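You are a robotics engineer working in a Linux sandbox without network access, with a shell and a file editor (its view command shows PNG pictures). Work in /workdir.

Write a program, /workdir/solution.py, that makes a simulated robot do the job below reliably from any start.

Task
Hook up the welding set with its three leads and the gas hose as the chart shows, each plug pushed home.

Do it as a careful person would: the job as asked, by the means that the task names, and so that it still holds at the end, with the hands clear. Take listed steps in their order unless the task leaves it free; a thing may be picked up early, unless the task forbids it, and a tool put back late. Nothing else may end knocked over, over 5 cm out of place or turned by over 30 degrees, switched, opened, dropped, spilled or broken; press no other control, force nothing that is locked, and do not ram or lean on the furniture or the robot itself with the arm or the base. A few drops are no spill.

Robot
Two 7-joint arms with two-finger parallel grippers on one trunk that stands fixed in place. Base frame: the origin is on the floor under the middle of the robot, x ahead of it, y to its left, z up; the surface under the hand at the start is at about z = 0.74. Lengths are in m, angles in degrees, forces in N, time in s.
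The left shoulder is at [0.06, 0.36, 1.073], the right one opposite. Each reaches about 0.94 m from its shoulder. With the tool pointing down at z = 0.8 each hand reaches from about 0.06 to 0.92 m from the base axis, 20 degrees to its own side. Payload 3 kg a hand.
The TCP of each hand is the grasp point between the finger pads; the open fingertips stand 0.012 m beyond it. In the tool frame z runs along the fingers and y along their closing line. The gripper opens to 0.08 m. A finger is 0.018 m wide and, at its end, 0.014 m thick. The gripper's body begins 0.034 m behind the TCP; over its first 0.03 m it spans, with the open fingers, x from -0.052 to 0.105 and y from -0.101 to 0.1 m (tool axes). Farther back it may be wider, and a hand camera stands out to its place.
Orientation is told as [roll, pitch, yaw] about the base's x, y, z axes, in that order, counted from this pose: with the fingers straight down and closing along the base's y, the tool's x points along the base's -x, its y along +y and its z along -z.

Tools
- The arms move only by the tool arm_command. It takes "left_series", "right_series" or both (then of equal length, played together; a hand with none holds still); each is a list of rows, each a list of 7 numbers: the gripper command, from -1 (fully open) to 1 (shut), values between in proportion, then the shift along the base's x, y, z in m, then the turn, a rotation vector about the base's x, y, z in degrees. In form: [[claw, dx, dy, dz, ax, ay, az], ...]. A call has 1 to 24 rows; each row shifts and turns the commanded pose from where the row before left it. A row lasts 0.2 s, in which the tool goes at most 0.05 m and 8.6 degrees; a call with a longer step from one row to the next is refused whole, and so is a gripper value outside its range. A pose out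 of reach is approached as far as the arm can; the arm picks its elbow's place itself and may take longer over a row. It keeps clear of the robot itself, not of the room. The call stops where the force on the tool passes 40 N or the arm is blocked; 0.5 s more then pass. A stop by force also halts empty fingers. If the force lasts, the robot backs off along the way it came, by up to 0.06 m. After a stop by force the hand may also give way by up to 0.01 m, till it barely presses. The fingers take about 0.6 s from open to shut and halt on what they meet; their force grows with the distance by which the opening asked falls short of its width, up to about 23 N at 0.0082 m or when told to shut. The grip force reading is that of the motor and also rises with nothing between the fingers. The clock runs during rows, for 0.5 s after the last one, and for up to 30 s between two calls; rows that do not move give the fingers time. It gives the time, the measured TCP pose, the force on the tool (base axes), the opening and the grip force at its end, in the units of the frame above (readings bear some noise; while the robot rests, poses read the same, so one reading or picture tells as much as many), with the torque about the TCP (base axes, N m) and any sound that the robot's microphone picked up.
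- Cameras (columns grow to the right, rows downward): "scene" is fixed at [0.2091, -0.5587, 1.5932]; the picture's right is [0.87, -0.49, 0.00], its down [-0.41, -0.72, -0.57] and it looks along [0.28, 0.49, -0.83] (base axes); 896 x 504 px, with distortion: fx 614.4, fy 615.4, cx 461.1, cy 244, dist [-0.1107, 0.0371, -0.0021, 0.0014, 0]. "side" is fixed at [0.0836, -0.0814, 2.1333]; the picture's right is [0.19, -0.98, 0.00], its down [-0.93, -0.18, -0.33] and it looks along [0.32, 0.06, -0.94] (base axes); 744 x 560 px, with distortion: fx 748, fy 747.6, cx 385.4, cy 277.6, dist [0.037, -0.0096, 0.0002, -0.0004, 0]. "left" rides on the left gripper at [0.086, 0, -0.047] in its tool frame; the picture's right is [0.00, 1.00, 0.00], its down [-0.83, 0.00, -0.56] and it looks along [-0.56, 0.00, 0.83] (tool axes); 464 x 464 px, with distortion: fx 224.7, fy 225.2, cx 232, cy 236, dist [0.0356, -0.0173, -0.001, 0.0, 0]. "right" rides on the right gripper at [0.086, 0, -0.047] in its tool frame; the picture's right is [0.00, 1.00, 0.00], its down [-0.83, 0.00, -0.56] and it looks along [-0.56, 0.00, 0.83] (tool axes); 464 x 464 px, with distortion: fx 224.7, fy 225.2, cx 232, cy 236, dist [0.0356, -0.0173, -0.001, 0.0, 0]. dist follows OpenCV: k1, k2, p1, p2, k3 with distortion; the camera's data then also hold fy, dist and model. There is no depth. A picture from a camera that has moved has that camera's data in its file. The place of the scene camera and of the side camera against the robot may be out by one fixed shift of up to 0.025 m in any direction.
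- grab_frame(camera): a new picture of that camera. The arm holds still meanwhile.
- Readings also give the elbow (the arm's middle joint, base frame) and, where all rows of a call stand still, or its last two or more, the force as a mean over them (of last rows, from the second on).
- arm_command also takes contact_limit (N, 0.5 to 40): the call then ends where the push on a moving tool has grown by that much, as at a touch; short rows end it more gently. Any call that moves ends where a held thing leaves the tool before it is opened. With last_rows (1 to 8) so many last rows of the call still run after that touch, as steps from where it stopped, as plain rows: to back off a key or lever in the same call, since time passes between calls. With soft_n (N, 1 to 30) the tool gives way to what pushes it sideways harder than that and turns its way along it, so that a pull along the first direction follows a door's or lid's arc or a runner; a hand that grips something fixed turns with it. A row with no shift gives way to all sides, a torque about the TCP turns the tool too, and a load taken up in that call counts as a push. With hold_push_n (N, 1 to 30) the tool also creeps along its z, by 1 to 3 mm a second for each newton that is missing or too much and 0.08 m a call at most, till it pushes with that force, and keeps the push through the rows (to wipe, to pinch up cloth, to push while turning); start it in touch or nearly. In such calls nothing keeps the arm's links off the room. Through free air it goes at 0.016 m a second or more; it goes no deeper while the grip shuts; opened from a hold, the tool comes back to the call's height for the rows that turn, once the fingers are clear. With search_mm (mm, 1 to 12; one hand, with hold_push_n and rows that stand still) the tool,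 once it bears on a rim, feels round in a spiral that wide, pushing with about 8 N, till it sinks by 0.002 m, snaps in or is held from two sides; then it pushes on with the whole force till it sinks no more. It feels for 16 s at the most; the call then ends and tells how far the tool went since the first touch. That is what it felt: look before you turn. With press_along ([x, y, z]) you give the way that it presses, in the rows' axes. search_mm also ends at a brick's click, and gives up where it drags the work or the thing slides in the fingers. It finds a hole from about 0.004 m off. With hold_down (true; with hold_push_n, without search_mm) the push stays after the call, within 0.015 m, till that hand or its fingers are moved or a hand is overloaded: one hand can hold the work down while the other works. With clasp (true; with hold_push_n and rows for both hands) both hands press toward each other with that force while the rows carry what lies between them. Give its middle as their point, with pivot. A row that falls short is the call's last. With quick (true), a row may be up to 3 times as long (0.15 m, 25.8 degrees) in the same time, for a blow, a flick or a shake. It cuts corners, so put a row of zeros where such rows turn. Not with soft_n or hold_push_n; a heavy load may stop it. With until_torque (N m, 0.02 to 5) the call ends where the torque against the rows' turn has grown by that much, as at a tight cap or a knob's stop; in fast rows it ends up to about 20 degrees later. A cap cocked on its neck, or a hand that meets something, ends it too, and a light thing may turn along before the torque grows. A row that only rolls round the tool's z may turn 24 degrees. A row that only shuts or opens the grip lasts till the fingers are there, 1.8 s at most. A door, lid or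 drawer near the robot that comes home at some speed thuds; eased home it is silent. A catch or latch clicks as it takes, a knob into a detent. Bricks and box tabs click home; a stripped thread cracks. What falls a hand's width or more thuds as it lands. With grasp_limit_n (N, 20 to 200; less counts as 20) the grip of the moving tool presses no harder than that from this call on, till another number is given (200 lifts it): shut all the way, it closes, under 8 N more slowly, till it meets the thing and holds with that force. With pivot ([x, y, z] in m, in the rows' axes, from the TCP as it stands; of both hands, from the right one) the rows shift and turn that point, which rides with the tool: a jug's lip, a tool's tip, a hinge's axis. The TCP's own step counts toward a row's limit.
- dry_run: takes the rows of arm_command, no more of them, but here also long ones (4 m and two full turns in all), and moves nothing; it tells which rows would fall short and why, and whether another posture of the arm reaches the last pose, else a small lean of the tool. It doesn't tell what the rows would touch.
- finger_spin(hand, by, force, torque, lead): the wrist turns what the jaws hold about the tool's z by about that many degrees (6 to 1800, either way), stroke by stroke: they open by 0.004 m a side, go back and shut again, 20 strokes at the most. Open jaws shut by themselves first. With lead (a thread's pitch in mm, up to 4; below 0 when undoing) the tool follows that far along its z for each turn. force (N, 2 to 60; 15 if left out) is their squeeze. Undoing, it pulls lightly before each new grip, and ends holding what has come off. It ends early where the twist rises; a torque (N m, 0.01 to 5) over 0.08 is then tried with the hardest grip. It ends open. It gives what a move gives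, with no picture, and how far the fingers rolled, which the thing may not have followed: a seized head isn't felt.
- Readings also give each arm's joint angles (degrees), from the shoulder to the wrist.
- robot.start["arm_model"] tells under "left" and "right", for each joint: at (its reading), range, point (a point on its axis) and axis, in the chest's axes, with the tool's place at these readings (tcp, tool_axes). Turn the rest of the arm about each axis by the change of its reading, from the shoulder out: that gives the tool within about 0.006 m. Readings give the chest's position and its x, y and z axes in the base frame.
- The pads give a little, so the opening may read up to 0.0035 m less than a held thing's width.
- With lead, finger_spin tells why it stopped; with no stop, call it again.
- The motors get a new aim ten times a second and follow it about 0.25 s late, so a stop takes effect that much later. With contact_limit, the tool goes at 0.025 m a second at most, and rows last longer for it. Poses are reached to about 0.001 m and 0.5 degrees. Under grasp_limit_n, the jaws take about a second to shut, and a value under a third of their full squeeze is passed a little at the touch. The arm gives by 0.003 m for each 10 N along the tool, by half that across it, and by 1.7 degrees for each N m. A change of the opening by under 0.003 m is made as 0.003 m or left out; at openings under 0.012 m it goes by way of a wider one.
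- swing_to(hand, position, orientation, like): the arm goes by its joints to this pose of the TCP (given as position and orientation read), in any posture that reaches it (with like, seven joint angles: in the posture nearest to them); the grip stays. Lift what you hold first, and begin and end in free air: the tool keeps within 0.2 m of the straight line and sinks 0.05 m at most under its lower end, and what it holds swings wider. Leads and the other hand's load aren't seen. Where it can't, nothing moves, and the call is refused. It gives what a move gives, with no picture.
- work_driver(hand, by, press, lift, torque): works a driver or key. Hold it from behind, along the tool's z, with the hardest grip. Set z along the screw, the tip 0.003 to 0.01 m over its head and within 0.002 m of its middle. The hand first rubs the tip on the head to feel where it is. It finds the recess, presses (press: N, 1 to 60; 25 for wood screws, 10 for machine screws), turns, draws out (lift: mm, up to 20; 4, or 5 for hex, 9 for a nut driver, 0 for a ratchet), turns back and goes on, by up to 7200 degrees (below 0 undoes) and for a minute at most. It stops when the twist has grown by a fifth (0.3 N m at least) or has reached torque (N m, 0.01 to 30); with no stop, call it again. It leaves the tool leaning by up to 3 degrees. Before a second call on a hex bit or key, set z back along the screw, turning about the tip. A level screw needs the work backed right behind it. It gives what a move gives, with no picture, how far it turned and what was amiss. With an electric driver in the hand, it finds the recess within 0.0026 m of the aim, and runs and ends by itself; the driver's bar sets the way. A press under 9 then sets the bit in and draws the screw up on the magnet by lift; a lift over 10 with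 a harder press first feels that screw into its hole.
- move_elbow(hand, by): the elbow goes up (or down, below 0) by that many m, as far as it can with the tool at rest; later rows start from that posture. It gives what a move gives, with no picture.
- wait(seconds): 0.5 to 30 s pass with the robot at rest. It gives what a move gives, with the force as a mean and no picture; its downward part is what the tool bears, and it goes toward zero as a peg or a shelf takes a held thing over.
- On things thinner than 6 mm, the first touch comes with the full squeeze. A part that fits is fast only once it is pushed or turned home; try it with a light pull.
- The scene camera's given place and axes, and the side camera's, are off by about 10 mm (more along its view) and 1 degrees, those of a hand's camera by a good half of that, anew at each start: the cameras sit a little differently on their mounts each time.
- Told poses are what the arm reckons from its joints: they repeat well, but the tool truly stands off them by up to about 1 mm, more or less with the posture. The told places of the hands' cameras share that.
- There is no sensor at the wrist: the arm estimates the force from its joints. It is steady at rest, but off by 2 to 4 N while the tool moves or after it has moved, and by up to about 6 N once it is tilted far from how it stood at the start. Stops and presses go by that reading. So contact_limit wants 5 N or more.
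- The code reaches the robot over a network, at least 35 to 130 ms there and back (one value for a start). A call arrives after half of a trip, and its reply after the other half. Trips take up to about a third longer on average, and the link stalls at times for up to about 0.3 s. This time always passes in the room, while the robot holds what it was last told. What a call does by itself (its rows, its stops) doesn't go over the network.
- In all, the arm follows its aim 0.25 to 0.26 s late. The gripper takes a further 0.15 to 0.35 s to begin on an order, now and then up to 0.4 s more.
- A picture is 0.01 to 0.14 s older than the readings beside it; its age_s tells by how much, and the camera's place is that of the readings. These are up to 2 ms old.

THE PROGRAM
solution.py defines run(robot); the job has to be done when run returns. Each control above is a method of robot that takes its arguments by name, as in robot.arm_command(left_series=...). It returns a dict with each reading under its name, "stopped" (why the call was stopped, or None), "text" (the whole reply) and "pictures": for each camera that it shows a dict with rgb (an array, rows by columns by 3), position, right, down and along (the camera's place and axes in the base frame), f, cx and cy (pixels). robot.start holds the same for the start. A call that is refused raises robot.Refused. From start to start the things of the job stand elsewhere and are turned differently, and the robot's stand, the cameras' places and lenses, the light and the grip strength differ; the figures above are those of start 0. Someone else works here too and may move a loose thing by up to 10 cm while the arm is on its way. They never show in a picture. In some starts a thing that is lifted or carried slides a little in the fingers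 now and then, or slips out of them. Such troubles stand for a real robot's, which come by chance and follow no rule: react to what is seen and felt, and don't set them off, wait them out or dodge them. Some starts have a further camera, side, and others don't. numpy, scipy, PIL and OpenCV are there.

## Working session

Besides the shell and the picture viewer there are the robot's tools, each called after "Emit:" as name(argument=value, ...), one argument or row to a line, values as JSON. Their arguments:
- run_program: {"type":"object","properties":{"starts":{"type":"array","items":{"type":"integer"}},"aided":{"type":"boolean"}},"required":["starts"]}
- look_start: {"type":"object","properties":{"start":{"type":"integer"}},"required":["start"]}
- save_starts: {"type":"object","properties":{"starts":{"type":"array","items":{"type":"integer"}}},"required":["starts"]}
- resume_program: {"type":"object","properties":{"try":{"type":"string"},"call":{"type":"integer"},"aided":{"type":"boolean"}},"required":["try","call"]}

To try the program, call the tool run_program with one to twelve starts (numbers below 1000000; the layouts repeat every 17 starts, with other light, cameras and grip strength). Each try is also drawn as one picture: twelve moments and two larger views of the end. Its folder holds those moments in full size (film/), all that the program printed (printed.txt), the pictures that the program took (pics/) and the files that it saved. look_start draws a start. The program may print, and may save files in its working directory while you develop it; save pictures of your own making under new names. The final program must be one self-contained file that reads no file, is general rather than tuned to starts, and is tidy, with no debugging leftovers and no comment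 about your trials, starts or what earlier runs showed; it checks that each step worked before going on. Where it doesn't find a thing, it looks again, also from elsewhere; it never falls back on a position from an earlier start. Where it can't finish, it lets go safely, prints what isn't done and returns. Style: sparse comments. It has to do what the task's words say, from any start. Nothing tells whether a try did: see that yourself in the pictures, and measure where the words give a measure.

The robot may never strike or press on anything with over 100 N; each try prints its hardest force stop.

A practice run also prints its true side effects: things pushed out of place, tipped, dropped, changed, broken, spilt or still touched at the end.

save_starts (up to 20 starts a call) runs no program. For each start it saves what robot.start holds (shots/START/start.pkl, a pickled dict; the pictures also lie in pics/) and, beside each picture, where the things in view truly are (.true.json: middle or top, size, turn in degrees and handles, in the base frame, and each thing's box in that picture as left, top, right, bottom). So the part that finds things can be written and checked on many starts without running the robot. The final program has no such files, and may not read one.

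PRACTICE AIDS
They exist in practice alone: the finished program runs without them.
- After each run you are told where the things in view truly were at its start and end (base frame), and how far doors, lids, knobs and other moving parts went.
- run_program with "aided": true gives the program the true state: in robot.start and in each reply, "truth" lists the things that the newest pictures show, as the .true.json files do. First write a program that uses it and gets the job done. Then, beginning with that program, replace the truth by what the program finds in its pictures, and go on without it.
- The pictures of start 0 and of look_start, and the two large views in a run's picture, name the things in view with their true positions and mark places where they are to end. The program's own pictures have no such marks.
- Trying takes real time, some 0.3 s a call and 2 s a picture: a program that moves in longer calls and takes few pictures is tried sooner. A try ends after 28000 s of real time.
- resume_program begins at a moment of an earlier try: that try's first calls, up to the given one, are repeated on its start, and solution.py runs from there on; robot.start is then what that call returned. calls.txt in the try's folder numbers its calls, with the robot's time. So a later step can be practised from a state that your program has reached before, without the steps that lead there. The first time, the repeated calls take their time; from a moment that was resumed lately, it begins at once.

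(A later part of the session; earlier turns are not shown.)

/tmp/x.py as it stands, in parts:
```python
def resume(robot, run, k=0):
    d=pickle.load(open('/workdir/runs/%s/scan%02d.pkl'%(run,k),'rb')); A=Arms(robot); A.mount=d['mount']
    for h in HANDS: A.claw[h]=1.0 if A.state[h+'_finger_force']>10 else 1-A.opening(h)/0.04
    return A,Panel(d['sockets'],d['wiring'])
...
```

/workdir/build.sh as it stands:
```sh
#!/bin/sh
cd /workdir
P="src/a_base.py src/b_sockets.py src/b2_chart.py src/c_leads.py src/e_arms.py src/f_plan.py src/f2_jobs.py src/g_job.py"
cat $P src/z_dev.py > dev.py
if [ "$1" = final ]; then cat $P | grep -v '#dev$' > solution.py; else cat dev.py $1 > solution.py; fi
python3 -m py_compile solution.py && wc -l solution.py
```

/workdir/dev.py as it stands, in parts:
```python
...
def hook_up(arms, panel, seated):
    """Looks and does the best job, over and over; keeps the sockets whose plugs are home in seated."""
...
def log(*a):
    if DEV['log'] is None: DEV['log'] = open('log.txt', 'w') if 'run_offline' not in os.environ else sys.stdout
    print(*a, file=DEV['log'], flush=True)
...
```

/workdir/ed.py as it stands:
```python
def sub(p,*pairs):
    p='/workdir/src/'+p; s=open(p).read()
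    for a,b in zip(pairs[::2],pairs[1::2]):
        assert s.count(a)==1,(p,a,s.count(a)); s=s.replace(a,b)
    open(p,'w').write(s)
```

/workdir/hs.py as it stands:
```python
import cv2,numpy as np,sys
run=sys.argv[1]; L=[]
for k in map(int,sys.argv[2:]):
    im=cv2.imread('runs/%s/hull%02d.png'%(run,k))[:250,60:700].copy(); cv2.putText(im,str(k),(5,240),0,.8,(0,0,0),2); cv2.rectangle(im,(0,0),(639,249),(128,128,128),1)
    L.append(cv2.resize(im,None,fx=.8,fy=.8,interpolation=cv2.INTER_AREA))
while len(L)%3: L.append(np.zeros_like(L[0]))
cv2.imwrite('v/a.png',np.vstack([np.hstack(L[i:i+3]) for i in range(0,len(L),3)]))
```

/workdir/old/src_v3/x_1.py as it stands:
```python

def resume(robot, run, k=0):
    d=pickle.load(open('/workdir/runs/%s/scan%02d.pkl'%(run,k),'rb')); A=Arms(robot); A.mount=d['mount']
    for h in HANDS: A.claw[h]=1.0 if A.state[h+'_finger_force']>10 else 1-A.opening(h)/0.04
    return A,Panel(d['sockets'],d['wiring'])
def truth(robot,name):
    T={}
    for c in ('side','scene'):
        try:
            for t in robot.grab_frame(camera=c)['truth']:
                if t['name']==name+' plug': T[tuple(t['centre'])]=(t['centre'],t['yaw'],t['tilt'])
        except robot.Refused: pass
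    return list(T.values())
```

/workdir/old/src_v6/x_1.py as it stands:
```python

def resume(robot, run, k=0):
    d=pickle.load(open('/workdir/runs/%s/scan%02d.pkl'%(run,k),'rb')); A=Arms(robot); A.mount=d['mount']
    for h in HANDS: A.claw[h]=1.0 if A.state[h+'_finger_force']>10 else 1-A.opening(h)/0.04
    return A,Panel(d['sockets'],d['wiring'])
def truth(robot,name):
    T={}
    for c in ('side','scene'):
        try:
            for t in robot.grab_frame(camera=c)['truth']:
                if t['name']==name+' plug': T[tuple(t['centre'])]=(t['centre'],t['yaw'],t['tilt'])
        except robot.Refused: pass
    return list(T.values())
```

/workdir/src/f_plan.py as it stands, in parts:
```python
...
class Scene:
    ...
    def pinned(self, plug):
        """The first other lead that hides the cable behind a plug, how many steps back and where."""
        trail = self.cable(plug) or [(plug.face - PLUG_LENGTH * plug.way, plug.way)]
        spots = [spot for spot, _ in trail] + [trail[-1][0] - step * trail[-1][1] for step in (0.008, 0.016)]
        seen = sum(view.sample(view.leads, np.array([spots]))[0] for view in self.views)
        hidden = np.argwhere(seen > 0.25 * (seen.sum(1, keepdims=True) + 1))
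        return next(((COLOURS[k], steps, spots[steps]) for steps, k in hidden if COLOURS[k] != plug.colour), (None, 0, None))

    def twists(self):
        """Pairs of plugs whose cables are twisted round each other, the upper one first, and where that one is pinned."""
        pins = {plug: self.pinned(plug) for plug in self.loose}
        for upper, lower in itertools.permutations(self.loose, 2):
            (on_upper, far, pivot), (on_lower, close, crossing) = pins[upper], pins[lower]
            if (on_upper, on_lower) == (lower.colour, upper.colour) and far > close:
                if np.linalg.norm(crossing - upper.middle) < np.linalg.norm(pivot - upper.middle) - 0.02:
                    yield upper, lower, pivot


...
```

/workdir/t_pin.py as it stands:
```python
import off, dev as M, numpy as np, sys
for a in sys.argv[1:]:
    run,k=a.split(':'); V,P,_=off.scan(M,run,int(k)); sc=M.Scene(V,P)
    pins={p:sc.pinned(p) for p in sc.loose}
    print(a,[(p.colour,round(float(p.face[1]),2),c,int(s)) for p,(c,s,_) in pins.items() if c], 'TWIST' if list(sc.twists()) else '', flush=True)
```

Emit:
run_program(
  starts=[88,118],
)

```text
start 88: the program ran to its end; ended at 885 s after 462 calls; force stops 0; side effects: none; picture: runs/037_start88/film.png
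truly, at the start (base frame, m): black lead middle [0.461, 0.273, 0.746]; black plug middle [0.565, 0.339, 0.75], turned -83.0 degrees; black plug middle [0.578, 0.236, 0.75], turned -83.0 degrees; red lead middle [0.432, 0.065, 0.746]; red plug middle [0.535, 0.132, 0.75], turned -82.0 degrees; red plug middle [0.548, 0.029, 0.75], turned -82.0 degrees; yellow lead middle [0.405, -0.092, 0.745]; yellow plug middle [0.506, -0.024, 0.75], turned -82.0 degrees; yellow plug middle [0.521, -0.128, 0.75], turned -81.0 degrees; blue hose middle [0.451, -0.181, 0.747]; blue plug middle [0.572, -0.179, 0.748], turned -114.0 degrees; blue plug middle [0.538, -0.267, 0.748], turned -110.0 degrees
truly, at the end (base frame, m): black lead middle [0.501, 0.245, 0.778]; black plug middle [0.611, 0.305, 0.789], turned -90.0 degrees; black plug middle [0.61, 0.183, 0.79], turned -91.0 degrees; red lead middle [0.515, -0.001, 0.78]; red plug middle [0.61, 0.119, 0.79], turned -88.0 degrees; red plug middle [0.611, -0.119, 0.79], turned -92.0 degrees; yellow lead middle [0.501, 0.002, 0.778]; yellow plug middle [0.609, 0.058, 0.789], turned -91.0 degrees; yellow plug middle [0.609, -0.057, 0.791], turned -90.0 degrees; blue hose middle [0.501, -0.244, 0.776]; blue plug middle [0.611, -0.183, 0.789], turned -90.0 degrees; blue plug middle [0.612, -0.305, 0.79], turned -90.0 degrees; job card middle [0.16, 0.72, 0.96], turned 0.0 degrees; square tube leg middle [0.395, -0.715, 0.795], turned -90.0 degrees; long apron middle [0.57, -0.508, 0.769], turned 0.0 degrees; long rib middle [0.57, -0.474, 0.769], turned 0.0 degrees
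All plugs are home.

start 118: the program ran to its end; ended at 895 s after 479 calls; force stops 0; side effects: none; picture: runs/037_start118/film.png
truly, at the start (base frame, m): black lead middle [0.516, 0.191, 0.746]; black plug middle [0.624, 0.25, 0.75], turned -87.0 degrees; black plug middle [0.63, 0.146, 0.75], turned -87.0 degrees; red lead middle [0.535, 0.02, 0.746]; red plug middle [0.647, 0.07, 0.75], turned -91.0 degrees; red plug middle [0.645, -0.034, 0.75], turned -91.0 degrees; yellow lead middle [0.509, -0.172, 0.746]; yellow plug middle [0.616, -0.114, 0.75], turned -88.0 degrees; yellow plug middle [0.62, -0.221, 0.751], turned -87.0 degrees; blue hose middle [0.51, -0.271, 0.747]; blue plug middle [0.634, -0.279, 0.748], turned -118.0 degrees; blue plug middle [0.583, -0.37, 0.748], turned -118.0 degrees; long rib middle [0.62, -0.524, 0.769], turned 0.0 degrees
truly, at the end (base frame, m): black lead middle [0.551, 0.193, 0.776]; black plug middle [0.66, 0.255, 0.789], turned -90.0 degrees; black plug middle [0.661, 0.133, 0.789], turned -90.0 degrees; red lead middle [0.565, -0.051, 0.78]; red plug middle [0.66, 0.069, 0.79], turned -88.0 degrees; red plug middle [0.66, -0.169, 0.79], turned -92.0 degrees; yellow lead middle [0.551, -0.048, 0.779]; yellow plug middle [0.658, 0.007, 0.79], turned -91.0 degrees; yellow plug middle [0.659, -0.107, 0.79], turned -90.0 degrees; blue hose middle [0.55, -0.293, 0.776]; blue plug middle [0.661, -0.233, 0.789], turned -90.0 degrees; blue plug middle [0.661, -0.355, 0.79], turned -90.0 degrees; long rib middle [0.62, -0.524, 0.769], turned 0.0 degrees; square tube leg middle [0.445, -0.765, 0.795], turned -90.0 degrees; long apron middle [0.62, -0.558, 0.769], turned 0.0 degrees; long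 rib middle [0.62, -0.592, 0.769], turned 0.0 degrees
All plugs are home.
```

```bash
cd /workdir && cat > seq.sh <<'EOF'
#!/bin/sh
for d in runs/$1*; do printf "%s: " ${d#runs/}; grep -E "^(JOB|RESULT|  SNAG)|passed its limit|thud|pop" $d/log.txt | sed -E 's/^JOB (left|right) (TUG [a-z]+|UNTWIST|SEAT|[a-z]+).*/\2/; s/RESULT ([0-9]) True/\1+,/; s/RESULT ([0-9]) False/\1-,/; s/.*limit at ([0-9]+ N).*/STOP\1/; s/.*(thud|pop).*/\U\1/' | tr '\n' ' '; echo; done
EOF
chmod +x seq.sh; ./seq.sh 037; python3 hs.py 037_start88 0 1 2 3 4 5 6 7 8; cp v/a.png v/b.png;  python3 hs.py 037_start118 0 1 2 3 4 5 6 7 8; python3 -c "
import cv2,numpy as np
cv2.imwrite('v/a.png',np.vstack([cv2.imread('v/b.png'),cv2.imread('v/a.png')]))"
```

```text
037_start118: UNTWIST 4-, red 5+, red 2+, black 0+, black 1+, blue 7+, blue 6+, yellow 3-, yellow 3+, TUG yellow 4-, yellow 4+, 
037_start88: UNTWIST 4-, red 5+, red 2+, black 0+, black 1+, blue 7+, blue 6+, TUG yellow 3-, yellow 3+, TUG yellow 4-, yellow 4+, 
```

View /workdir/v/a.png

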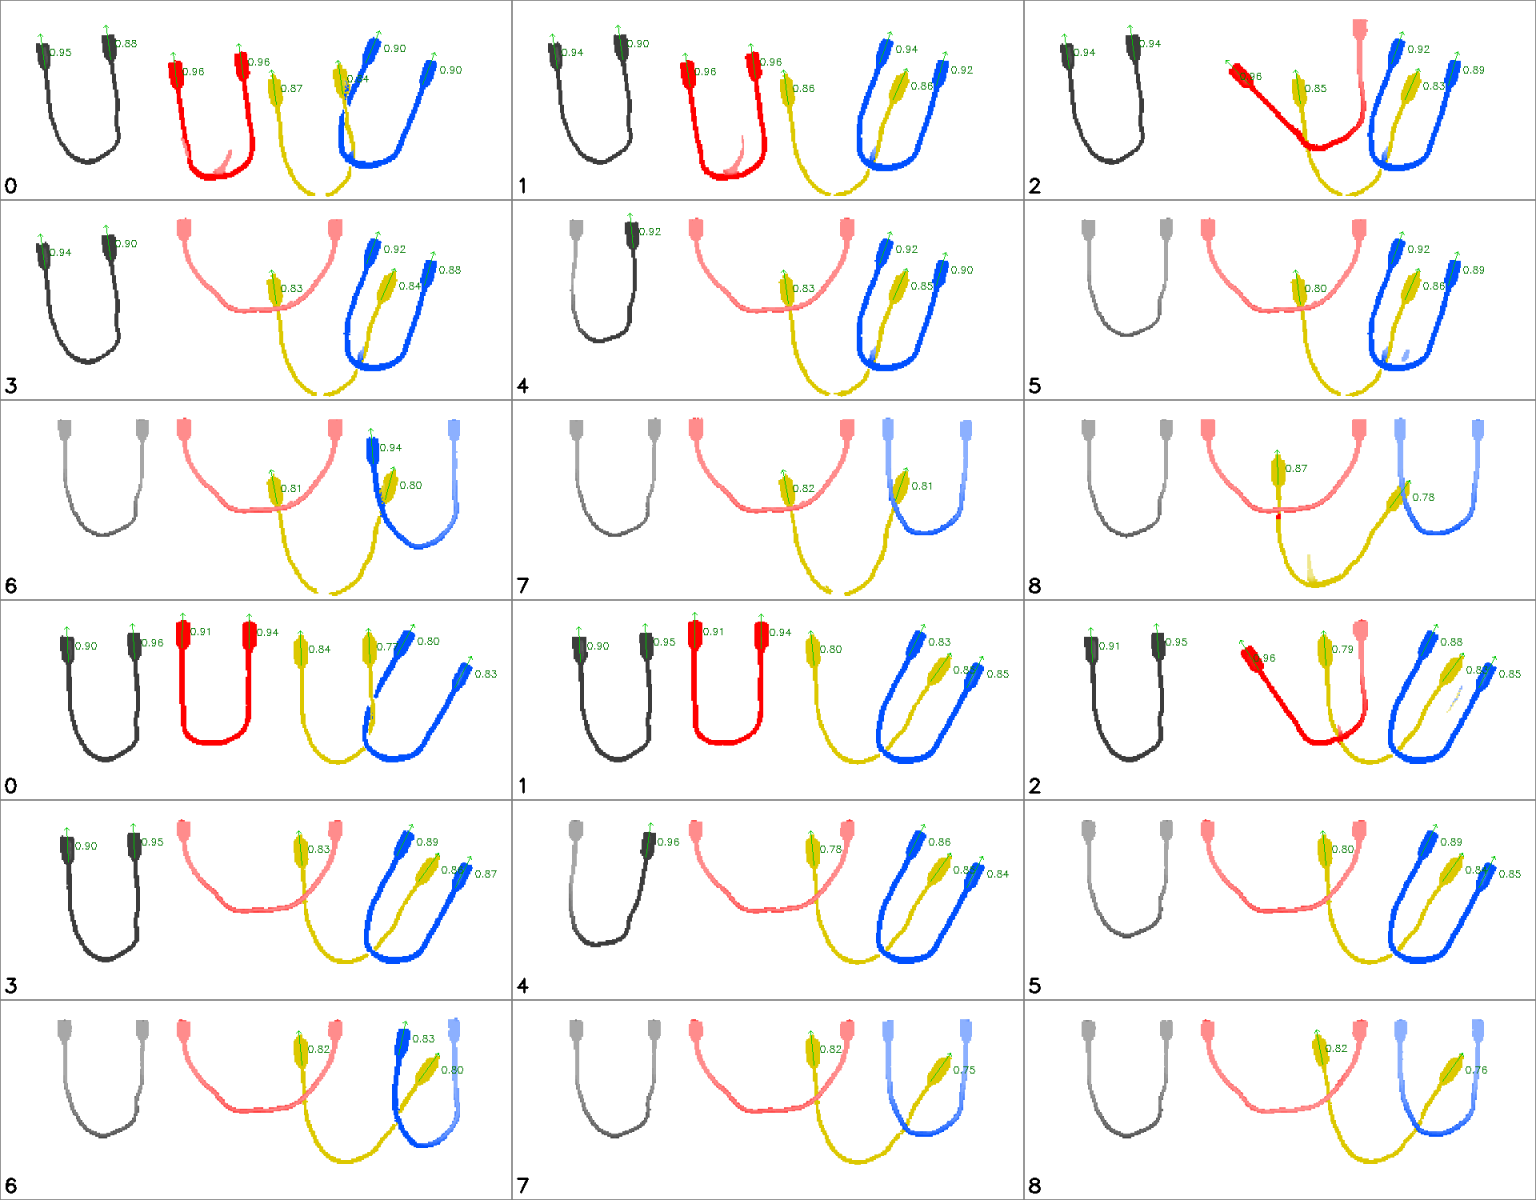

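```bash
cd /workdir && cp dev.py dev_pin.py && sed 's/dev as M/dev_pin as M/' t_pin.py > t_pin_bg.py && (nohup python3 t_pin_bg.py $(for f in runs/02[789]*/scan*.pkl runs/03[0167]*/scan*.pkl; do r=$(echo $f | cut -d/ -f2); k=$(basename $f .pkl | sed 's/scan0\?//'); echo $r:$k; done) > /tmp/pins.txt 2>&1 &) ; tail -2 runs/036_start118/calls.txt runs/036_start88/calls.txt 2>/dev/null || for r in 118 88; do tail -n 2 runs/036_start$r/calls.txt; done
cat src/x_1.py > /tmp/x.py; cat >> /tmp/x.py <<'EOF'

def run(robot):
    arms, panel = resume(robot, '036_start118' if robot.start['time_s'] < 1000 else '036_start88')
    seated = {0, 1, 2, 3, 4, 5, 7}
    hook_up(arms, panel, seated)
    print(sorted(seated))
EOF
./build.sh /tmp/x.py
```

```text
529 887.6 s grab_frame
530 891.0 s arm_command
644 1186.2 s grab_frame
645 1190.5 s arm_command
1314 solution.py
```

Emit:
resume_program(
  try="036_start118",
  call=530,
)

```text
start 118: the program ran to its end; ended at 1093 s after 124 calls; force stops 0; side effects: none; picture: runs/038_start118/film.png
truly, at the start (base frame, m): black lead middle [0.516, 0.191, 0.746]; black plug middle [0.624, 0.25, 0.75], turned -87.0 degrees; black plug middle [0.63, 0.146, 0.75], turned -87.0 degrees; red lead middle [0.535, 0.02, 0.746]; red plug middle [0.647, 0.07, 0.75], turned -91.0 degrees; red plug middle [0.645, -0.034, 0.75], turned -91.0 degrees; yellow lead middle [0.509, -0.172, 0.746]; yellow plug middle [0.616, -0.114, 0.75], turned -88.0 degrees; yellow plug middle [0.62, -0.221, 0.751], turned -87.0 degrees; blue hose middle [0.51, -0.271, 0.747]; blue plug middle [0.634, -0.279, 0.748], turned -118.0 degrees; blue plug middle [0.583, -0.37, 0.748], turned -118.0 degrees; long rib middle [0.62, -0.524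, 0.769], turned 0.0 degrees
truly, at the end (base frame, m): black lead middle [0.551, 0.194, 0.776]; black plug middle [0.66, 0.255, 0.789], turned -90.0 degrees; black plug middle [0.659, 0.133, 0.789], turned -91.0 degrees; red lead middle [0.565, -0.05, 0.778]; red plug middle [0.661, 0.069, 0.79], turned -88.0 degrees; red plug middle [0.661, -0.169, 0.79], turned -92.0 degrees; yellow lead middle [0.551, -0.06, 0.775]; yellow plug middle [0.658, 0.006, 0.789], turned -88.0 degrees; yellow plug middle [0.659, -0.108, 0.79], turned -87.0 degrees; blue hose middle [0.556, -0.311, 0.783]; blue plug middle [0.661, -0.233, 0.791], turned -89.0 degrees; blue plug middle [0.661, -0.355, 0.79], turned -91.0 degrees; long rib middle [0.62, -0.524, 0.769], turned 0.0 degrees; square tube leg middle [0.445, -0.765, 0.795], turned -90.0 degrees; long apron middle [0.62, -0.558, 0.769], turned 0.0 degrees; long rib middle [0.62, -0.592, 0.769], turned 0.0 degrees
[0, 1, 2, 3, 4, 5, 6, 7]
```

Emit:
resume_program(
  try="036_start88",
  call=645,
)

```text
start 88: the program ran to its end; ended at 1504 s after 177 calls; force stops 0; side effects: none; picture: runs/039_start88/film.png
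truly, at the start (base frame, m): black lead middle [0.461, 0.273, 0.746]; black plug middle [0.565, 0.339, 0.75], turned -83.0 degrees; black plug middle [0.578, 0.236, 0.75], turned -83.0 degrees; red lead middle [0.432, 0.065, 0.746]; red plug middle [0.535, 0.132, 0.75], turned -82.0 degrees; red plug middle [0.548, 0.029, 0.75], turned -82.0 degrees; yellow lead middle [0.405, -0.092, 0.745]; yellow plug middle [0.506, -0.024, 0.75], turned -82.0 degrees; yellow plug middle [0.521, -0.128, 0.75], turned -81.0 degrees; blue hose middle [0.451, -0.181, 0.747]; blue plug middle [0.572, -0.179, 0.748], turned -114.0 degrees; blue plug middle [0.538, -0.267, 0.748], turned -110.0 degrees
truly, at the end (base frame, m): black lead middle [0.501, 0.245, 0.777]; black plug middle [0.611, 0.305, 0.789], turned -90.0 degrees; black plug middle [0.61, 0.184, 0.79], turned -91.0 degrees; red lead middle [0.515, 0.0, 0.776]; red plug middle [0.611, 0.119, 0.79], turned -88.0 degrees; red plug middle [0.61, -0.119, 0.79], turned -92.0 degrees; yellow lead middle [0.507, -0.025, 0.779]; yellow plug middle [0.609, 0.056, 0.79], turned -87.0 degrees; yellow plug middle [0.609, -0.058, 0.79], turned -86.0 degrees; blue hose middle [0.506, -0.233, 0.778]; blue plug middle [0.612, -0.183, 0.79], turned -90.0 degrees; blue plug middle [0.611, -0.305, 0.79], turned -90.0 degrees; job card middle [0.16, 0.72, 0.96], turned 0.0 degrees; square tube leg middle [0.395, -0.715, 0.795], turned -90.0 degrees; long apron middle [0.57, -0.508, 0.769], turned 0.0 degrees; long rib middle [0.57, -0.474, 0.769], turned 0.0 degrees
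[0, 1, 2, 3, 4, 5, 6, 7]
```

```bash
cd /workdir && ./seq.sh 038; ./seq.sh 039; wc -l /tmp/pins.txt; grep TWIST /tmp/pins.txt | cut -d' ' -f1 | tr '\n' ' '
```

```text
038_start118: TUG blue 6-, TUG blue 6-, blue 6+, 
039_start88: TUG blue 6-, TUG blue 6-, blue 6-, TUG blue 6-, blue 6+, 
607 /tmp/pins.txt
028_start0:1 028_start16:0 028_start16:1 028_start16:2 028_start16:3 028_start16:4 028_start16:6 028_start16:7 029_start19:5 029_start19:6 029_start19:7 029_start19:8 029_start19:11 029_start19:12 029_start19:15 029_start20:0 029_start20:2 029_start20:3 029_start20:4 029_start28:6 029_start33:0 029_start33:1 029_start33:4 029_start33:5 029_start33:6 029_start33:7 029_start33:8 029_start33:9 029_start33:10 029_start33:11 029_start33:12 029_start33:14 029_start33:15 029_start33:16 029_start33:17 030_start36:5 030_start36:6 030_start36:7 030_start36:8 030_start37:0 030_start37:2 030_start37:3 030_start37:4 030_start37:5 030_start43:1 030_start43:2 030_start43:3 030_start44:1 030_start50:0 030_start50:1 030_start50:2 030_start50:3 030_start50:4 030_start50:5 030_start50:6 030_start50:7 030_start50:8 030_start50:9 030_start50:10 030_start50:11 030_start50:12 031_start101:0 031_start101:1 031_start101:2 031_start101:3 031_start101:4 031_start101:6 031_start45:1 031_start53:5 031_start53:6 031_start53:7 031_start54:0 031_start54:2 031_start54:3 031_start54:4 031_start54:5 031_start67:0 031_start67:1 031_start67:2 031_start67:3 031_start67:4 031_start67:5 031_start67:6 031_start67:7 031_start67:8 031_start67:9 031_start67:10 031_start67:11 031_start67:12 031_start67:13 031_start84:0 031_start84:1 031_start84:2 031_start84:6 031_start84:7 031_start84:8 036_start118:0 036_start118:1 036_start118:2 036_start118:3 036_start118:4 036_start118:5 036_start118:6 036_start135:0 036_start135:1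 036_start135:2 036_start135:3 036_start135:4 036_start135:5 036_start71:0 036_start71:2 036_start71:3 036_start71:4 036_start71:5 036_start88:0 036_start88:1 036_start88:2 036_start88:3 036_start88:4 036_start88:5 036_start88:10 037_start118:0 037_start88:0 
```

```bash
cd /workdir && grep TWIST /tmp/pins.txt | grep -E "start(0|19|28|36|43|44|45|53):" | cut -c1-220; python3 - <<'EOF'
import cv2,numpy as np
L=[]
for a in '028_start0:1 029_start19:5 029_start28:6 030_start36:5 030_start43:1 030_start44:1 031_start45:1 031_start53:5 029_start19:11'.split():
    r,k=a.split(':'); im=cv2.imread('runs/%s/scan%02d.jpg'%(r,int(k)))[0:270,110:630].copy(); cv2.putText(im,a,(5,262),0,.6,(0,255,255),1); L.append(im)
cv2.imwrite('v/a.png',np.clip(np.vstack([np.hstack(L[i:i+3]) for i in (0,3,6)])*1.3,0,255).astype(np.uint8))
EOF
```

```text
028_start0:1 [('red', 0.03, 'yellow', 17), ('yellow', -0.18, 'red', 7), ('yellow', -0.08, 'red', 7)] TWIST
029_start19:5 [('red', 0.03, 'yellow', 17), ('yellow', -0.19, 'red', 2), ('yellow', -0.1, 'red', 6)] TWIST
029_start19:6 [('red', 0.03, 'yellow', 17), ('yellow', -0.19, 'red', 2), ('yellow', -0.1, 'red', 6)] TWIST
029_start19:7 [('red', 0.03, 'yellow', 17), ('yellow', -0.19, 'red', 1), ('yellow', -0.1, 'red', 6)] TWIST
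029_start19:8 [('red', 0.03, 'yellow', 17), ('yellow', -0.19, 'red', 1), ('yellow', -0.1, 'red', 6)] TWIST
029_start19:11 [('red', -0.02, 'yellow', 17), ('yellow', -0.19, 'red', 2), ('yellow', -0.1, 'red', 4)] TWIST
029_start19:12 [('red', -0.02, 'yellow', 17), ('yellow', -0.19, 'red', 2), ('yellow', -0.1, 'red', 4)] TWIST
029_start19:15 [('red', 0.03, 'yellow', 17), ('yellow', -0.19, 'red', 7), ('yellow', -0.1, 'red', 7)] TWIST
029_start28:6 [('red', 0.02, 'yellow', 17), ('yellow', -0.06, 'red', 6), ('yellow', -0.17, 'red', 8)] TWIST
030_start36:5 [('red', 0.03, 'yellow', 17), ('yellow', -0.19, 'red', 7), ('yellow', -0.1, 'red', 7)] TWIST
030_start36:6 [('red', 0.03, 'yellow', 17), ('yellow', -0.19, 'red', 7), ('yellow', -0.1, 'red', 7)] TWIST
030_start36:7 [('red', 0.03, 'yellow', 17), ('yellow', -0.19, 'red', 7), ('yellow', -0.1, 'red', 7)] TWIST
030_start36:8 [('red', 0.03, 'yellow', 17), ('yellow', -0.19, 'red', 7), ('yellow', -0.1, 'red', 6)] TWIST
030_start43:1 [('red', 0.1, 'yellow', 17), ('yellow', -0.09, 'red', 3), ('yellow', -0.01, 'red', 1)] TWIST
030_start43:2 [('red', 0.1, 'yellow', 17), ('yellow', -0.01, 'red', 1), ('yellow', -0.09, 'red', 3)] TWIST
030_start43:3 [('red', 0.1, 'yellow', 17), ('yellow', -0.09, 'red', 3), ('yellow', -0.01, 'red', 1)] TWIST
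030_start44:1 [('red', 0.17, 'yellow', 17), ('yellow', -0.04, 'red', 6), ('yellow', 0.05, 'red', 7)] TWIST
031_start45:1 [('red', 0.03, 'yellow', 17), ('yellow', -0.17, 'red', 9), ('yellow', -0.06, 'red', 7)] TWIST
031_start53:5 [('red', 0.03, 'yellow', 17), ('yellow', -0.19, 'red', 2), ('yellow', -0.11, 'red', 7)] TWIST
031_start53:6 [('red', 0.03, 'yellow', 17), ('yellow', -0.19, 'red', 2), ('yellow', -0.11, 'red', 8)] TWIST
031_start53:7 [('red', 0.03, 'yellow', 17), ('yellow', -0.19, 'red', 2), ('yellow', -0.11, 'red', 7)] TWIST
```

View /workdir/v/a.png

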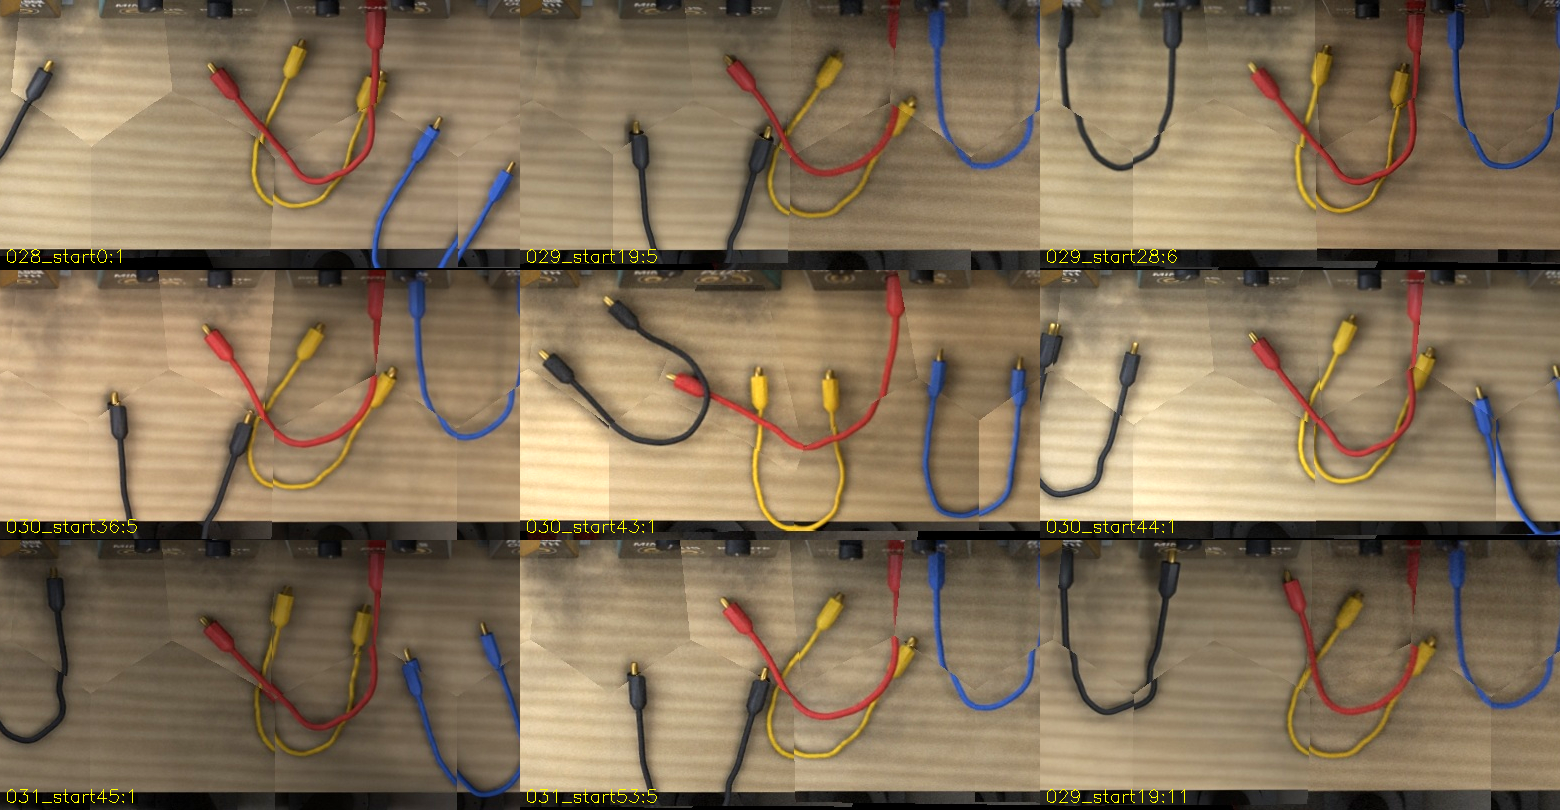

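```bash
cd /workdir && python3 - <<'EOF'
from ed import sub
sub('f_plan.py', '''        spots = [spot for spot, _ in trail] + [trail[-1][0] - step * trail[-1][1] for step in (0.008, 0.016)]
''', '''        spots = ([spot for spot, _ in trail] + [trail[-1][0] - step * trail[-1][1] for step in (0.008, 0.016)])[:16]
''', '''        """Pairs of plugs whose cables are twisted round each other, the upper one first, and where that one is pinned."""
        pins = {plug: self.pinned(plug) for plug in self.loose}
        for upper, lower in itertools.permutations(self.loose, 2):
''', '''        """Pairs of plugs whose loose leads are twisted round each other, the upper one first, and where that one is pinned."""
        ends = Counter(plug.colour for plug in self.loose)
        pins = {plug: self.pinned(plug) for plug in self.loose if ends[plug.colour] == 2}
        for upper, lower in itertools.permutations(pins, 2):
''')
EOF
./build.sh; rm dev_pin.py t_pin_bg.py; python3 t_pin.py 028_start0:1 030_start43:1 036_start135:0 031_start54:0
```

```text
1296 solution.py
028_start0:1 [('yellow', -0.18, 'red', 7), ('yellow', -0.08, 'red', 7)] 
030_start43:1 [('yellow', -0.09, 'red', 3), ('yellow', -0.01, 'red', 1)] 
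036_start135:0 [('yellow', -0.22, 'blue', 12), ('blue', -0.28, 'yellow', 8)] TWIST
031_start54:0 [('yellow', -0.13, 'blue', 10), ('blue', -0.18, 'yellow', 7)] TWIST
```

Emit:
run_program(
  starts=[105,152,87,77,68,72,74,75,79,81],
)

```text
start 105: the program ran to its end; ended at 924 s after 511 calls; force stops 0; side effects: none; picture: runs/040_start105/film.png
truly, at the start (base frame, m): black lead middle [0.461, 0.273, 0.746]; black plug middle [0.565, 0.339, 0.75], turned -83.0 degrees; black plug middle [0.578, 0.236, 0.75], turned -83.0 degrees; red lead middle [0.432, 0.065, 0.746]; red plug middle [0.535, 0.132, 0.75], turned -82.0 degrees; red plug middle [0.548, 0.029, 0.75], turned -82.0 degrees; yellow lead middle [0.405, -0.092, 0.745]; yellow plug middle [0.506, -0.024, 0.75], turned -82.0 degrees; yellow plug middle [0.521, -0.128, 0.75], turned -81.0 degrees; blue hose middle [0.451, -0.181, 0.747]; blue plug middle [0.572, -0.179, 0.748], turned -114.0 degrees; blue plug middle [0.538, -0.267, 0.748], turned -110.0 degrees
truly, at the end (base frame, m): black lead middle [0.501, 0.243, 0.776]; black plug middle [0.61, 0.305, 0.789], turned -89.0 degrees; black plug middle [0.611, 0.183, 0.789], turned -90.0 degrees; red lead middle [0.516, 0.0, 0.774]; red plug middle [0.61, 0.119, 0.79], turned -88.0 degrees; red plug middle [0.611, -0.119, 0.79], turned -92.0 degrees; yellow lead middle [0.535, -0.057, 0.786]; yellow plug middle [0.608, 0.056, 0.789], turned -89.0 degrees; yellow plug middle [0.608, -0.057, 0.791], turned -89.0 degrees; blue hose middle [0.511, -0.21, 0.787]; blue plug middle [0.611, -0.182, 0.79], turned -92.0 degrees; blue plug middle [0.611, -0.304, 0.79], turned -92.0 degrees; job card middle [0.16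, 0.72, 0.96], turned 0.0 degrees; square tube leg middle [0.395, -0.715, 0.795], turned -90.0 degrees; long apron middle [0.57, -0.508, 0.769], turned 0.0 degrees; long rib middle [0.57, -0.474, 0.769], turned 0.0 degrees
All plugs are home.

start 152: the program ran to its end; ended at 870 s after 467 calls; force stops 0; side effects: none; picture: runs/040_start152/film.png
truly, at the start (base frame, m): black lead middle [0.516, 0.192, 0.746]; black plug middle [0.624, 0.25, 0.75], turned -87.0 degrees; black plug middle [0.63, 0.146, 0.75], turned -87.0 degrees; red lead middle [0.535, 0.02, 0.746]; red plug middle [0.647, 0.071, 0.75], turned -91.0 degrees; red plug middle [0.645, -0.034, 0.75], turned -91.0 degrees; yellow lead middle [0.509, -0.172, 0.746]; yellow plug middle [0.616, -0.114, 0.75], turned -88.0 degrees; yellow plug middle [0.62, -0.221, 0.751], turned -87.0 degrees; blue hose middle [0.51, -0.271, 0.747]; blue plug middle [0.634, -0.279, 0.748], turned -118.0 degrees; blue plug middle [0.583, -0.369, 0.748], turned -118.0 degrees; long rib middle [0.62, -0.524, 0.769], turned 0.0 degrees; long apron middle [0.62, -0.558, 0.769], turned 0.0 degrees
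truly, at the end (base frame, m): black lead middle [0.55, 0.194, 0.777]; black plug middle [0.66, 0.255, 0.789], turned -89.0 degrees; black plug middle [0.66, 0.134, 0.79], turned -91.0 degrees; red lead middle [0.564, -0.051, 0.779]; red plug middle [0.66, 0.069, 0.79], turned -88.0 degrees; red plug middle [0.66, -0.169, 0.79], turned -92.0 degrees; yellow lead middle [0.551, -0.048, 0.777]; yellow plug middle [0.658, 0.007, 0.79], turned -90.0 degrees; yellow plug middle [0.658, -0.107, 0.791], turned -90.0 degrees; blue hose middle [0.551, -0.293, 0.778]; blue plug middle [0.662, -0.233, 0.79], turned -90.0 degrees; blue plug middle [0.661, -0.355, 0.789], turned -90.0 degrees; long rib middle [0.62, -0.524, 0.769], turned 0.0 degrees; square tube leg middle [0.445, -0.765, 0.795], turned -90.0 degrees; long apron middle [0.62, -0.558, 0.769], turned 0.0 degrees; long rib middle [0.62, -0.592, 0.769], turned 0.0 degrees
All plugs are home.

start 87: the program ran to its end; ended at 1414 s after 756 calls; force stops 0; side effects: none; picture: runs/040_start87/film.png
truly, at the start (base frame, m): black lead middle [0.306, 0.087, 0.746]; black plug middle [0.413, 0.147, 0.75], turned -86.0 degrees; black plug middle [0.42, 0.043, 0.75], turned -86.0 degrees; red lead middle [0.421, 0.092, 0.765]; red plug middle [0.532, 0.14, 0.75], turned -93.0 degrees; red plug middle [0.526, 0.036, 0.75], turned -93.0 degrees; yellow lead middle [0.385, -0.081, 0.745]; yellow plug middle [0.506, -0.096, 0.75], turned -123.0 degrees; yellow plug middle [0.45, -0.184, 0.75], turned -123.0 degrees; blue hose middle [0.392, -0.29, 0.745]; blue plug middle [0.508, -0.247, 0.748], turned -94.0 degrees; blue plug middle [0.5, -0.35, 0.748], turned -94.0 degrees
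truly, at the end (base frame, m): black lead middle [0.45, 0.194, 0.777]; black plug middle [0.56, 0.255, 0.789], turned -90.0 degrees; black plug middle [0.559, 0.134, 0.79], turned -91.0 degrees; red lead middle [0.464, -0.051, 0.793]; red plug middle [0.56, 0.069, 0.79], turned -87.0 degrees; red plug middle [0.56, -0.169, 0.79], turned -93.0 degrees; yellow lead middle [0.45, -0.054, 0.793]; yellow plug middle [0.558, 0.007, 0.791], turned -86.0 degrees; yellow plug middle [0.559, -0.108, 0.79], turned -88.0 degrees; blue hose middle [0.451, -0.293, 0.777]; blue plug middle [0.562, -0.233, 0.79], turned -90.0 degrees; blue plug middle [0.561, -0.355, 0.79], turned -90.0 degrees; long rib middle [0.52, -0.524, 0.769], turned 0.0 degrees; long apron middle [0.52, -0.558, 0.769], turned 0.0 degrees; long rib middle [0.52, -0.592, 0.769], turned 0.0 degrees; long apron middle [0.52, -0.626, 0.769], turned 0.0 degrees
All plugs are home.

start 77: the program ran to its end; ended at 932 s after 500 calls; force stops 0; side effects: none; picture: runs/040_start77/film.png
truly, at the start (base frame, m): black lead middle [0.563, 0.201, 0.752]; black plug middle [0.641, 0.297, 0.75], turned -67.0 degrees; black plug middle [0.681, 0.201, 0.75], turned -67.0 degrees; red lead middle [0.498, 0.101, 0.746]; red plug middle [0.597, 0.173, 0.75], turned -79.0 degrees; red plug middle [0.617, 0.071, 0.75], turned -79.0 degrees; yellow lead middle [0.482, -0.05, 0.745]; yellow plug middle [0.588, 0.009, 0.75], turned -86.0 degrees; yellow plug middle [0.594, -0.095, 0.75], turned -86.0 degrees; blue hose middle [0.502, -0.268, 0.745]; blue plug middle [0.619, -0.228, 0.748], turned -96.0 degrees; blue plug middle [0.608, -0.332, 0.748], turned -96.0 degrees
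truly, at the end (base frame, m): black lead middle [0.602, 0.188, 0.782]; black plug middle [0.71, 0.255, 0.789], turned -90.0 degrees; black plug middle [0.71, 0.133, 0.789], turned -89.0 degrees; red lead middle [0.615, -0.051, 0.78]; red plug middle [0.711, 0.069, 0.79], turned -88.0 degrees; red plug middle [0.711, -0.169, 0.79], turned -92.0 degrees; yellow lead middle [0.601, -0.059, 0.771]; yellow plug middle [0.709, 0.006, 0.79], turned -88.0 degrees; yellow plug middle [0.708, -0.107, 0.789], turned -91.0 degrees; blue hose middle [0.601, -0.292, 0.777]; blue plug middle [0.712, -0.233, 0.79], turned -91.0 degrees; blue plug middle [0.711, -0.355, 0.79], turned -91.0 degrees; square tube leg middle [0.495, -0.765, 0.795], turned -90.0 degrees
truly, parts that move: top tool cabinet drawer slides from 0 (shut) to 375 (open) mm: 0 at the start, 0 to 0 on the way, 0 at the end
All plugs are home.

start 68: the program ran to its end; ended at 815 s after 459 calls; force stops 0; side effects: none; picture: runs/040_start68/film.png
truly, at the start (base frame, m): black lead middle [0.421, 0.343, 0.746]; black plug middle [0.544, 0.336, 0.75], turned -119.0 degrees; black plug middle [0.494, 0.245, 0.75], turned -119.0 degrees; red lead middle [0.404, 0.129, 0.746]; red plug middle [0.525, 0.116, 0.75], turned -121.0 degrees; red plug middle [0.471, 0.027, 0.75], turned -121.0 degrees; yellow lead middle [0.399, -0.083, 0.745]; yellow plug middle [0.521, -0.078, 0.75], turned -113.0 degrees; yellow plug middle [0.48, -0.173, 0.75], turned -113.0 degrees; blue hose middle [0.296, -0.233, 0.745]; blue plug middle [0.419, -0.244, 0.748], turned -120.0 degrees; blue plug middle [0.367, -0.334, 0.748], turned -120.0 degrees; long rib middle [0.52, -0.524, 0.769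], turned 0.0 degrees; long apron middle [0.52, -0.558, 0.769], turned 0.0 degrees; long rib middle [0.52, -0.592, 0.769], turned 0.0 degrees
truly, at the end (base frame, m): black lead middle [0.451, 0.193, 0.776]; black plug middle [0.56, 0.255, 0.789], turned -90.0 degrees; black plug middle [0.561, 0.133, 0.789], turned -90.0 degrees; red lead middle [0.465, -0.05, 0.781]; red plug middle [0.561, 0.069, 0.79], turned -88.0 degrees; red plug middle [0.561, -0.169, 0.79], turned -92.0 degrees; yellow lead middle [0.452, -0.048, 0.774]; yellow plug middle [0.559, 0.007, 0.79], turned -90.0 degrees; yellow plug middle [0.559, -0.106, 0.79], turned -92.0 degrees; blue hose middle [0.451, -0.293, 0.778]; blue plug middle [0.561, -0.233, 0.79], turned -90.0 degrees; blue plug middle [0.562, -0.355, 0.79], turned -90.0 degrees; job card middle [0.11, 0.67, 0.96], turned 0.0 degrees; long rib middle [0.52, -0.524, 0.769], turned 0.0 degrees; long apron middle [0.52, -0.558, 0.769], turned 0.0 degrees; long rib middle [0.52, -0.592, 0.769], turned 0.0 degrees
All plugs are home.

start 72: the program ran to its end; ended at 940 s after 533 calls; force stops 1, the hardest at 41 N; side effects: none; picture: runs/040_start72/film.png
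truly, at the start (base frame, m): black lead middle [0.374, 0.261, 0.746]; black plug middle [0.497, 0.27, 0.75], turned -111.0 degrees; black plug middle [0.459, 0.173, 0.75], turned -111.0 degrees; red lead middle [0.431, 0.137, 0.753]; red plug middle [0.539, 0.187, 0.75], turned -89.0 degrees; red plug middle [0.543, 0.083, 0.75], turned -88.0 degrees; yellow lead middle [0.388, -0.002, 0.745]; yellow plug middle [0.507, 0.021, 0.75], turned -105.0 degrees; yellow plug middle [0.481, -0.08, 0.75], turned -105.0 degrees; blue hose middle [0.279, -0.268, 0.744]; blue plug middle [0.393, -0.222, 0.748], turned -93.0 degrees; blue plug middle [0.388, -0.326, 0.748], turned -93.0 degrees
truly, at the end (base frame, m): black lead middle [0.451, 0.195, 0.778]; black plug middle [0.561, 0.256, 0.79], turned -91.0 degrees; black plug middle [0.561, 0.133, 0.789], turned -90.0 degrees; red lead middle [0.464, -0.048, 0.786]; red plug middle [0.561, 0.069, 0.79], turned -88.0 degrees; red plug middle [0.561, -0.169, 0.79], turned -92.0 degrees; yellow lead middle [0.451, -0.047, 0.775]; yellow plug middle [0.559, 0.007, 0.79], turned -91.0 degrees; yellow plug middle [0.558, -0.106, 0.79], turned -92.0 degrees; blue hose middle [0.45, -0.294, 0.778]; blue plug middle [0.561, -0.233, 0.789], turned -90.0 degrees; blue plug middle [0.561, -0.355, 0.79], turned -90.0 degrees; long rib middle [0.52, -0.524, 0.769], turned 0.0 degrees; long apron middle [0.52, -0.558, 0.769], turned 0.0 degrees; long rib middle [0.52, -0.592, 0.769], turned 0.0 degrees; long apron middle [0.52, -0.626, 0.769], turned 0.0 degrees
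All plugs are home.

start 74: the program ran to its end; ended at 663 s after 372 calls; force stops 0; side effects: none; picture: runs/040_start74/film.png
truly, at the start (base frame, m): black lead middle [0.498, 0.352, 0.746]; black plug middle [0.619, 0.37, 0.75], turned -107.0 degrees; black plug middle [0.589, 0.27, 0.75], turned -107.0 degrees; red lead middle [0.512, 0.129, 0.746]; red plug middle [0.611, 0.201, 0.75], turned -79.0 degrees; red plug middle [0.631, 0.099, 0.75], turned -79.0 degrees; yellow lead middle [0.46, -0.034, 0.745]; yellow plug middle [0.581, -0.029, 0.75], turned -113.0 degrees; yellow plug middle [0.54, -0.124, 0.75], turned -113.0 degrees; blue hose middle [0.432, -0.236, 0.745]; blue plug middle [0.553, -0.211, 0.748], turned -103.0 degrees; blue plug middle [0.529, -0.312, 0.748], turned -103.0 degrees
truly, at the end (base frame, m): black lead middle [0.551, 0.244, 0.778]; black plug middle [0.661, 0.305, 0.79], turned -89.0 degrees; black plug middle [0.66, 0.183, 0.789], turned -91.0 degrees; red lead middle [0.565, 0.0, 0.779]; red plug middle [0.661, 0.12, 0.79], turned -88.0 degrees; red plug middle [0.66, -0.119, 0.79], turned -92.0 degrees; yellow lead middle [0.551, -0.002, 0.777]; yellow plug middle [0.659, 0.057, 0.79], turned -90.0 degrees; yellow plug middle [0.658, -0.057, 0.79], turned -90.0 degrees; blue hose middle [0.551, -0.243, 0.778]; blue plug middle [0.66, -0.183, 0.789], turned -90.0 degrees; blue plug middle [0.662, -0.304, 0.79], turned -91.0 degrees; job card middle [0.21, 0.72, 0.96], turned 0.0 degrees; square tube leg middle [0.445, -0.715, 0.795], turned -90.0 degrees; long apron middle [0.62, -0.508, 0.769], turned 0.0 degrees; long rib middle [0.62, -0.474, 0.769], turned 0.0 degrees
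All plugs are home.

start 75: the program ran to its end; ended at 693 s after 367 calls; force stops 0; side effects: none; picture: runs/040_start75/film.png
truly, at the start (base frame, m): black lead middle [0.385, 0.177, 0.746]; black plug middle [0.487, 0.245, 0.75], turned -82.0 degrees; black plug middle [0.502, 0.142, 0.75], turned -82.0 degrees; red lead middle [0.427, -0.007, 0.746]; red plug middle [0.517, 0.075, 0.75], turned -73.0 degrees; red plug middle [0.548, -0.025, 0.75], turned -73.0 degrees; yellow lead middle [0.388, -0.13, 0.745]; yellow plug middle [0.504, -0.093, 0.75], turned -98.0 degrees; yellow plug middle [0.49, -0.196, 0.75], turned -98.0 degrees; blue hose middle [0.4, -0.321, 0.745]; blue plug middle [0.519, -0.287, 0.748], turned -99.0 degrees; blue plug middle [0.503, -0.39, 0.748], turned -99.0 degrees; long rib middle [0.57, -0.524, 0.769], turned 0.0 degrees
truly, at the end (base frame, m): black lead middle [0.501, 0.193, 0.776]; black plug middle [0.61, 0.255, 0.789], turned -89.0 degrees; black plug middle [0.611, 0.133, 0.789], turned -90.0 degrees; red lead middle [0.515, -0.05, 0.78]; red plug middle [0.611, 0.069, 0.79], turned -88.0 degrees; red plug middle [0.611, -0.169, 0.79], turned -92.0 degrees; yellow lead middle [0.5, -0.05, 0.778]; yellow plug middle [0.608, 0.007, 0.791], turned -90.0 degrees; yellow plug middle [0.609, -0.106, 0.79], turned -92.0 degrees; blue hose middle [0.501, -0.293, 0.776]; blue plug middle [0.612, -0.233, 0.79], turned -90.0 degrees; blue plug middle [0.611, -0.355, 0.789], turned -90.0 degrees; long rib middle [0.57, -0.524, 0.769], turned 0.0 degrees; long apron middle [0.57, -0.558, 0.769], turned 0.0 degrees; long rib middle [0.57, -0.592, 0.769], turned 0.0 degrees; long apron middle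 [0.57, -0.626, 0.769], turned 0.0 degrees
All plugs are home.

start 79: the program ran to its end; ended at 1003 s after 608 calls; force stops 0; side effects: none; picture: runs/040_start79/film.png
truly, at the start (base frame, m): black lead middle [0.365, 0.261, 0.746]; black plug middle [0.465, 0.323, 0.75], turned -86.0 degrees; black plug middle [0.485, 0.224, 0.75], turned -84.0 degrees; red lead middle [0.324, 0.116, 0.746]; red plug middle [0.45, 0.127, 0.75], turned -109.0 degrees; red plug middle [0.407, 0.034, 0.75], turned -106.0 degrees; yellow lead middle [0.344, -0.087, 0.745]; yellow plug middle [0.463, -0.061, 0.75], turned -103.0 degrees; yellow plug middle [0.439, -0.162, 0.75], turned -103.0 degrees; blue hose middle [0.292, -0.307, 0.745]; blue plug middle [0.381, -0.222, 0.748], turned -71.0 degrees; blue plug middle [0.415, -0.32, 0.748], turned -71.0 degrees
truly, at the end (base frame, m): black lead middle [0.401, 0.195, 0.776]; black plug middle [0.511, 0.255, 0.789], turned -91.0 degrees; black plug middle [0.51, 0.133, 0.789], turned -91.0 degrees; red lead middle [0.414, -0.051, 0.781]; red plug middle [0.51, 0.069, 0.79], turned -88.0 degrees; red plug middle [0.511, -0.169, 0.79], turned -92.0 degrees; yellow lead middle [0.402, -0.061, 0.773]; yellow plug middle [0.508, 0.006, 0.789], turned -88.0 degrees; yellow plug middle [0.509, -0.107, 0.791], turned -89.0 degrees; blue hose middle [0.401, -0.293, 0.778]; blue plug middle [0.511, -0.233, 0.79], turned -90.0 degrees; blue plug middle [0.512, -0.355, 0.79], turned -90.0 degrees; long rib middle [0.47, -0.524, 0.769], turned 0.0 degrees; long apron middle [0.47, -0.558, 0.769], turned 0.0 degrees; long rib middle [0.47, -0.592, 0.769], turned 0.0 degrees; long apron middle [0.47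, -0.626, 0.769], turned 0.0 degrees
All plugs are home.

start 81: the program ran to its end; ended at 789 s after 443 calls; force stops 0; side effects: none; picture: runs/040_start81/film.png
truly, at the start (base frame, m): black lead middle [0.349, 0.369, 0.746]; black plug middle [0.465, 0.409, 0.75], turned -96.0 degrees; black plug middle [0.454, 0.306, 0.75], turned -96.0 degrees; red lead middle [0.421, 0.248, 0.746]; red plug middle [0.546, 0.248, 0.75], turned -119.0 degrees; red plug middle [0.496, 0.156, 0.75], turned -118.0 degrees; yellow lead middle [0.402, 0.095, 0.745]; yellow plug middle [0.523, 0.081, 0.75], turned -122.0 degrees; yellow plug middle [0.467, -0.007, 0.75], turned -122.0 degrees; blue hose middle [0.299, -0.156, 0.745]; blue plug middle [0.402, -0.088, 0.748], turned -82.0 degrees; blue plug middle [0.418, -0.191, 0.748], turned -81.0 degrees
truly, at the end (base frame, m): black lead middle [0.451, 0.343, 0.776]; black plug middle [0.56, 0.405, 0.789], turned -89.0 degrees; black plug middle [0.561, 0.283, 0.789], turned -90.0 degrees; red lead middle [0.465, 0.097, 0.78]; red plug middle [0.561, 0.219, 0.79], turned -88.0 degrees; red plug middle [0.56, -0.019, 0.79], turned -92.0 degrees; yellow lead middle [0.452, 0.101, 0.773]; yellow plug middle [0.559, 0.157, 0.789], turned -91.0 degrees; yellow plug middle [0.559, 0.043, 0.791], turned -90.0 degrees; blue hose middle [0.451, -0.144, 0.776]; blue plug middle [0.561, -0.083, 0.79], turned -90.0 degrees; blue plug middle [0.562, -0.205, 0.789], turned -90.0 degrees; square tube leg middle [0.345, -0.615, 0.795], turned -90.0 degrees; long apron middle [0.52, -0.476, 0.769], turned 0.0 degrees; long rib middle [0.52, -0.442, 0.769], turned 0.0 degrees; long apron middle [0.52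, -0.408, 0.769], turned 0.0 degrees
All plugs are home.
```

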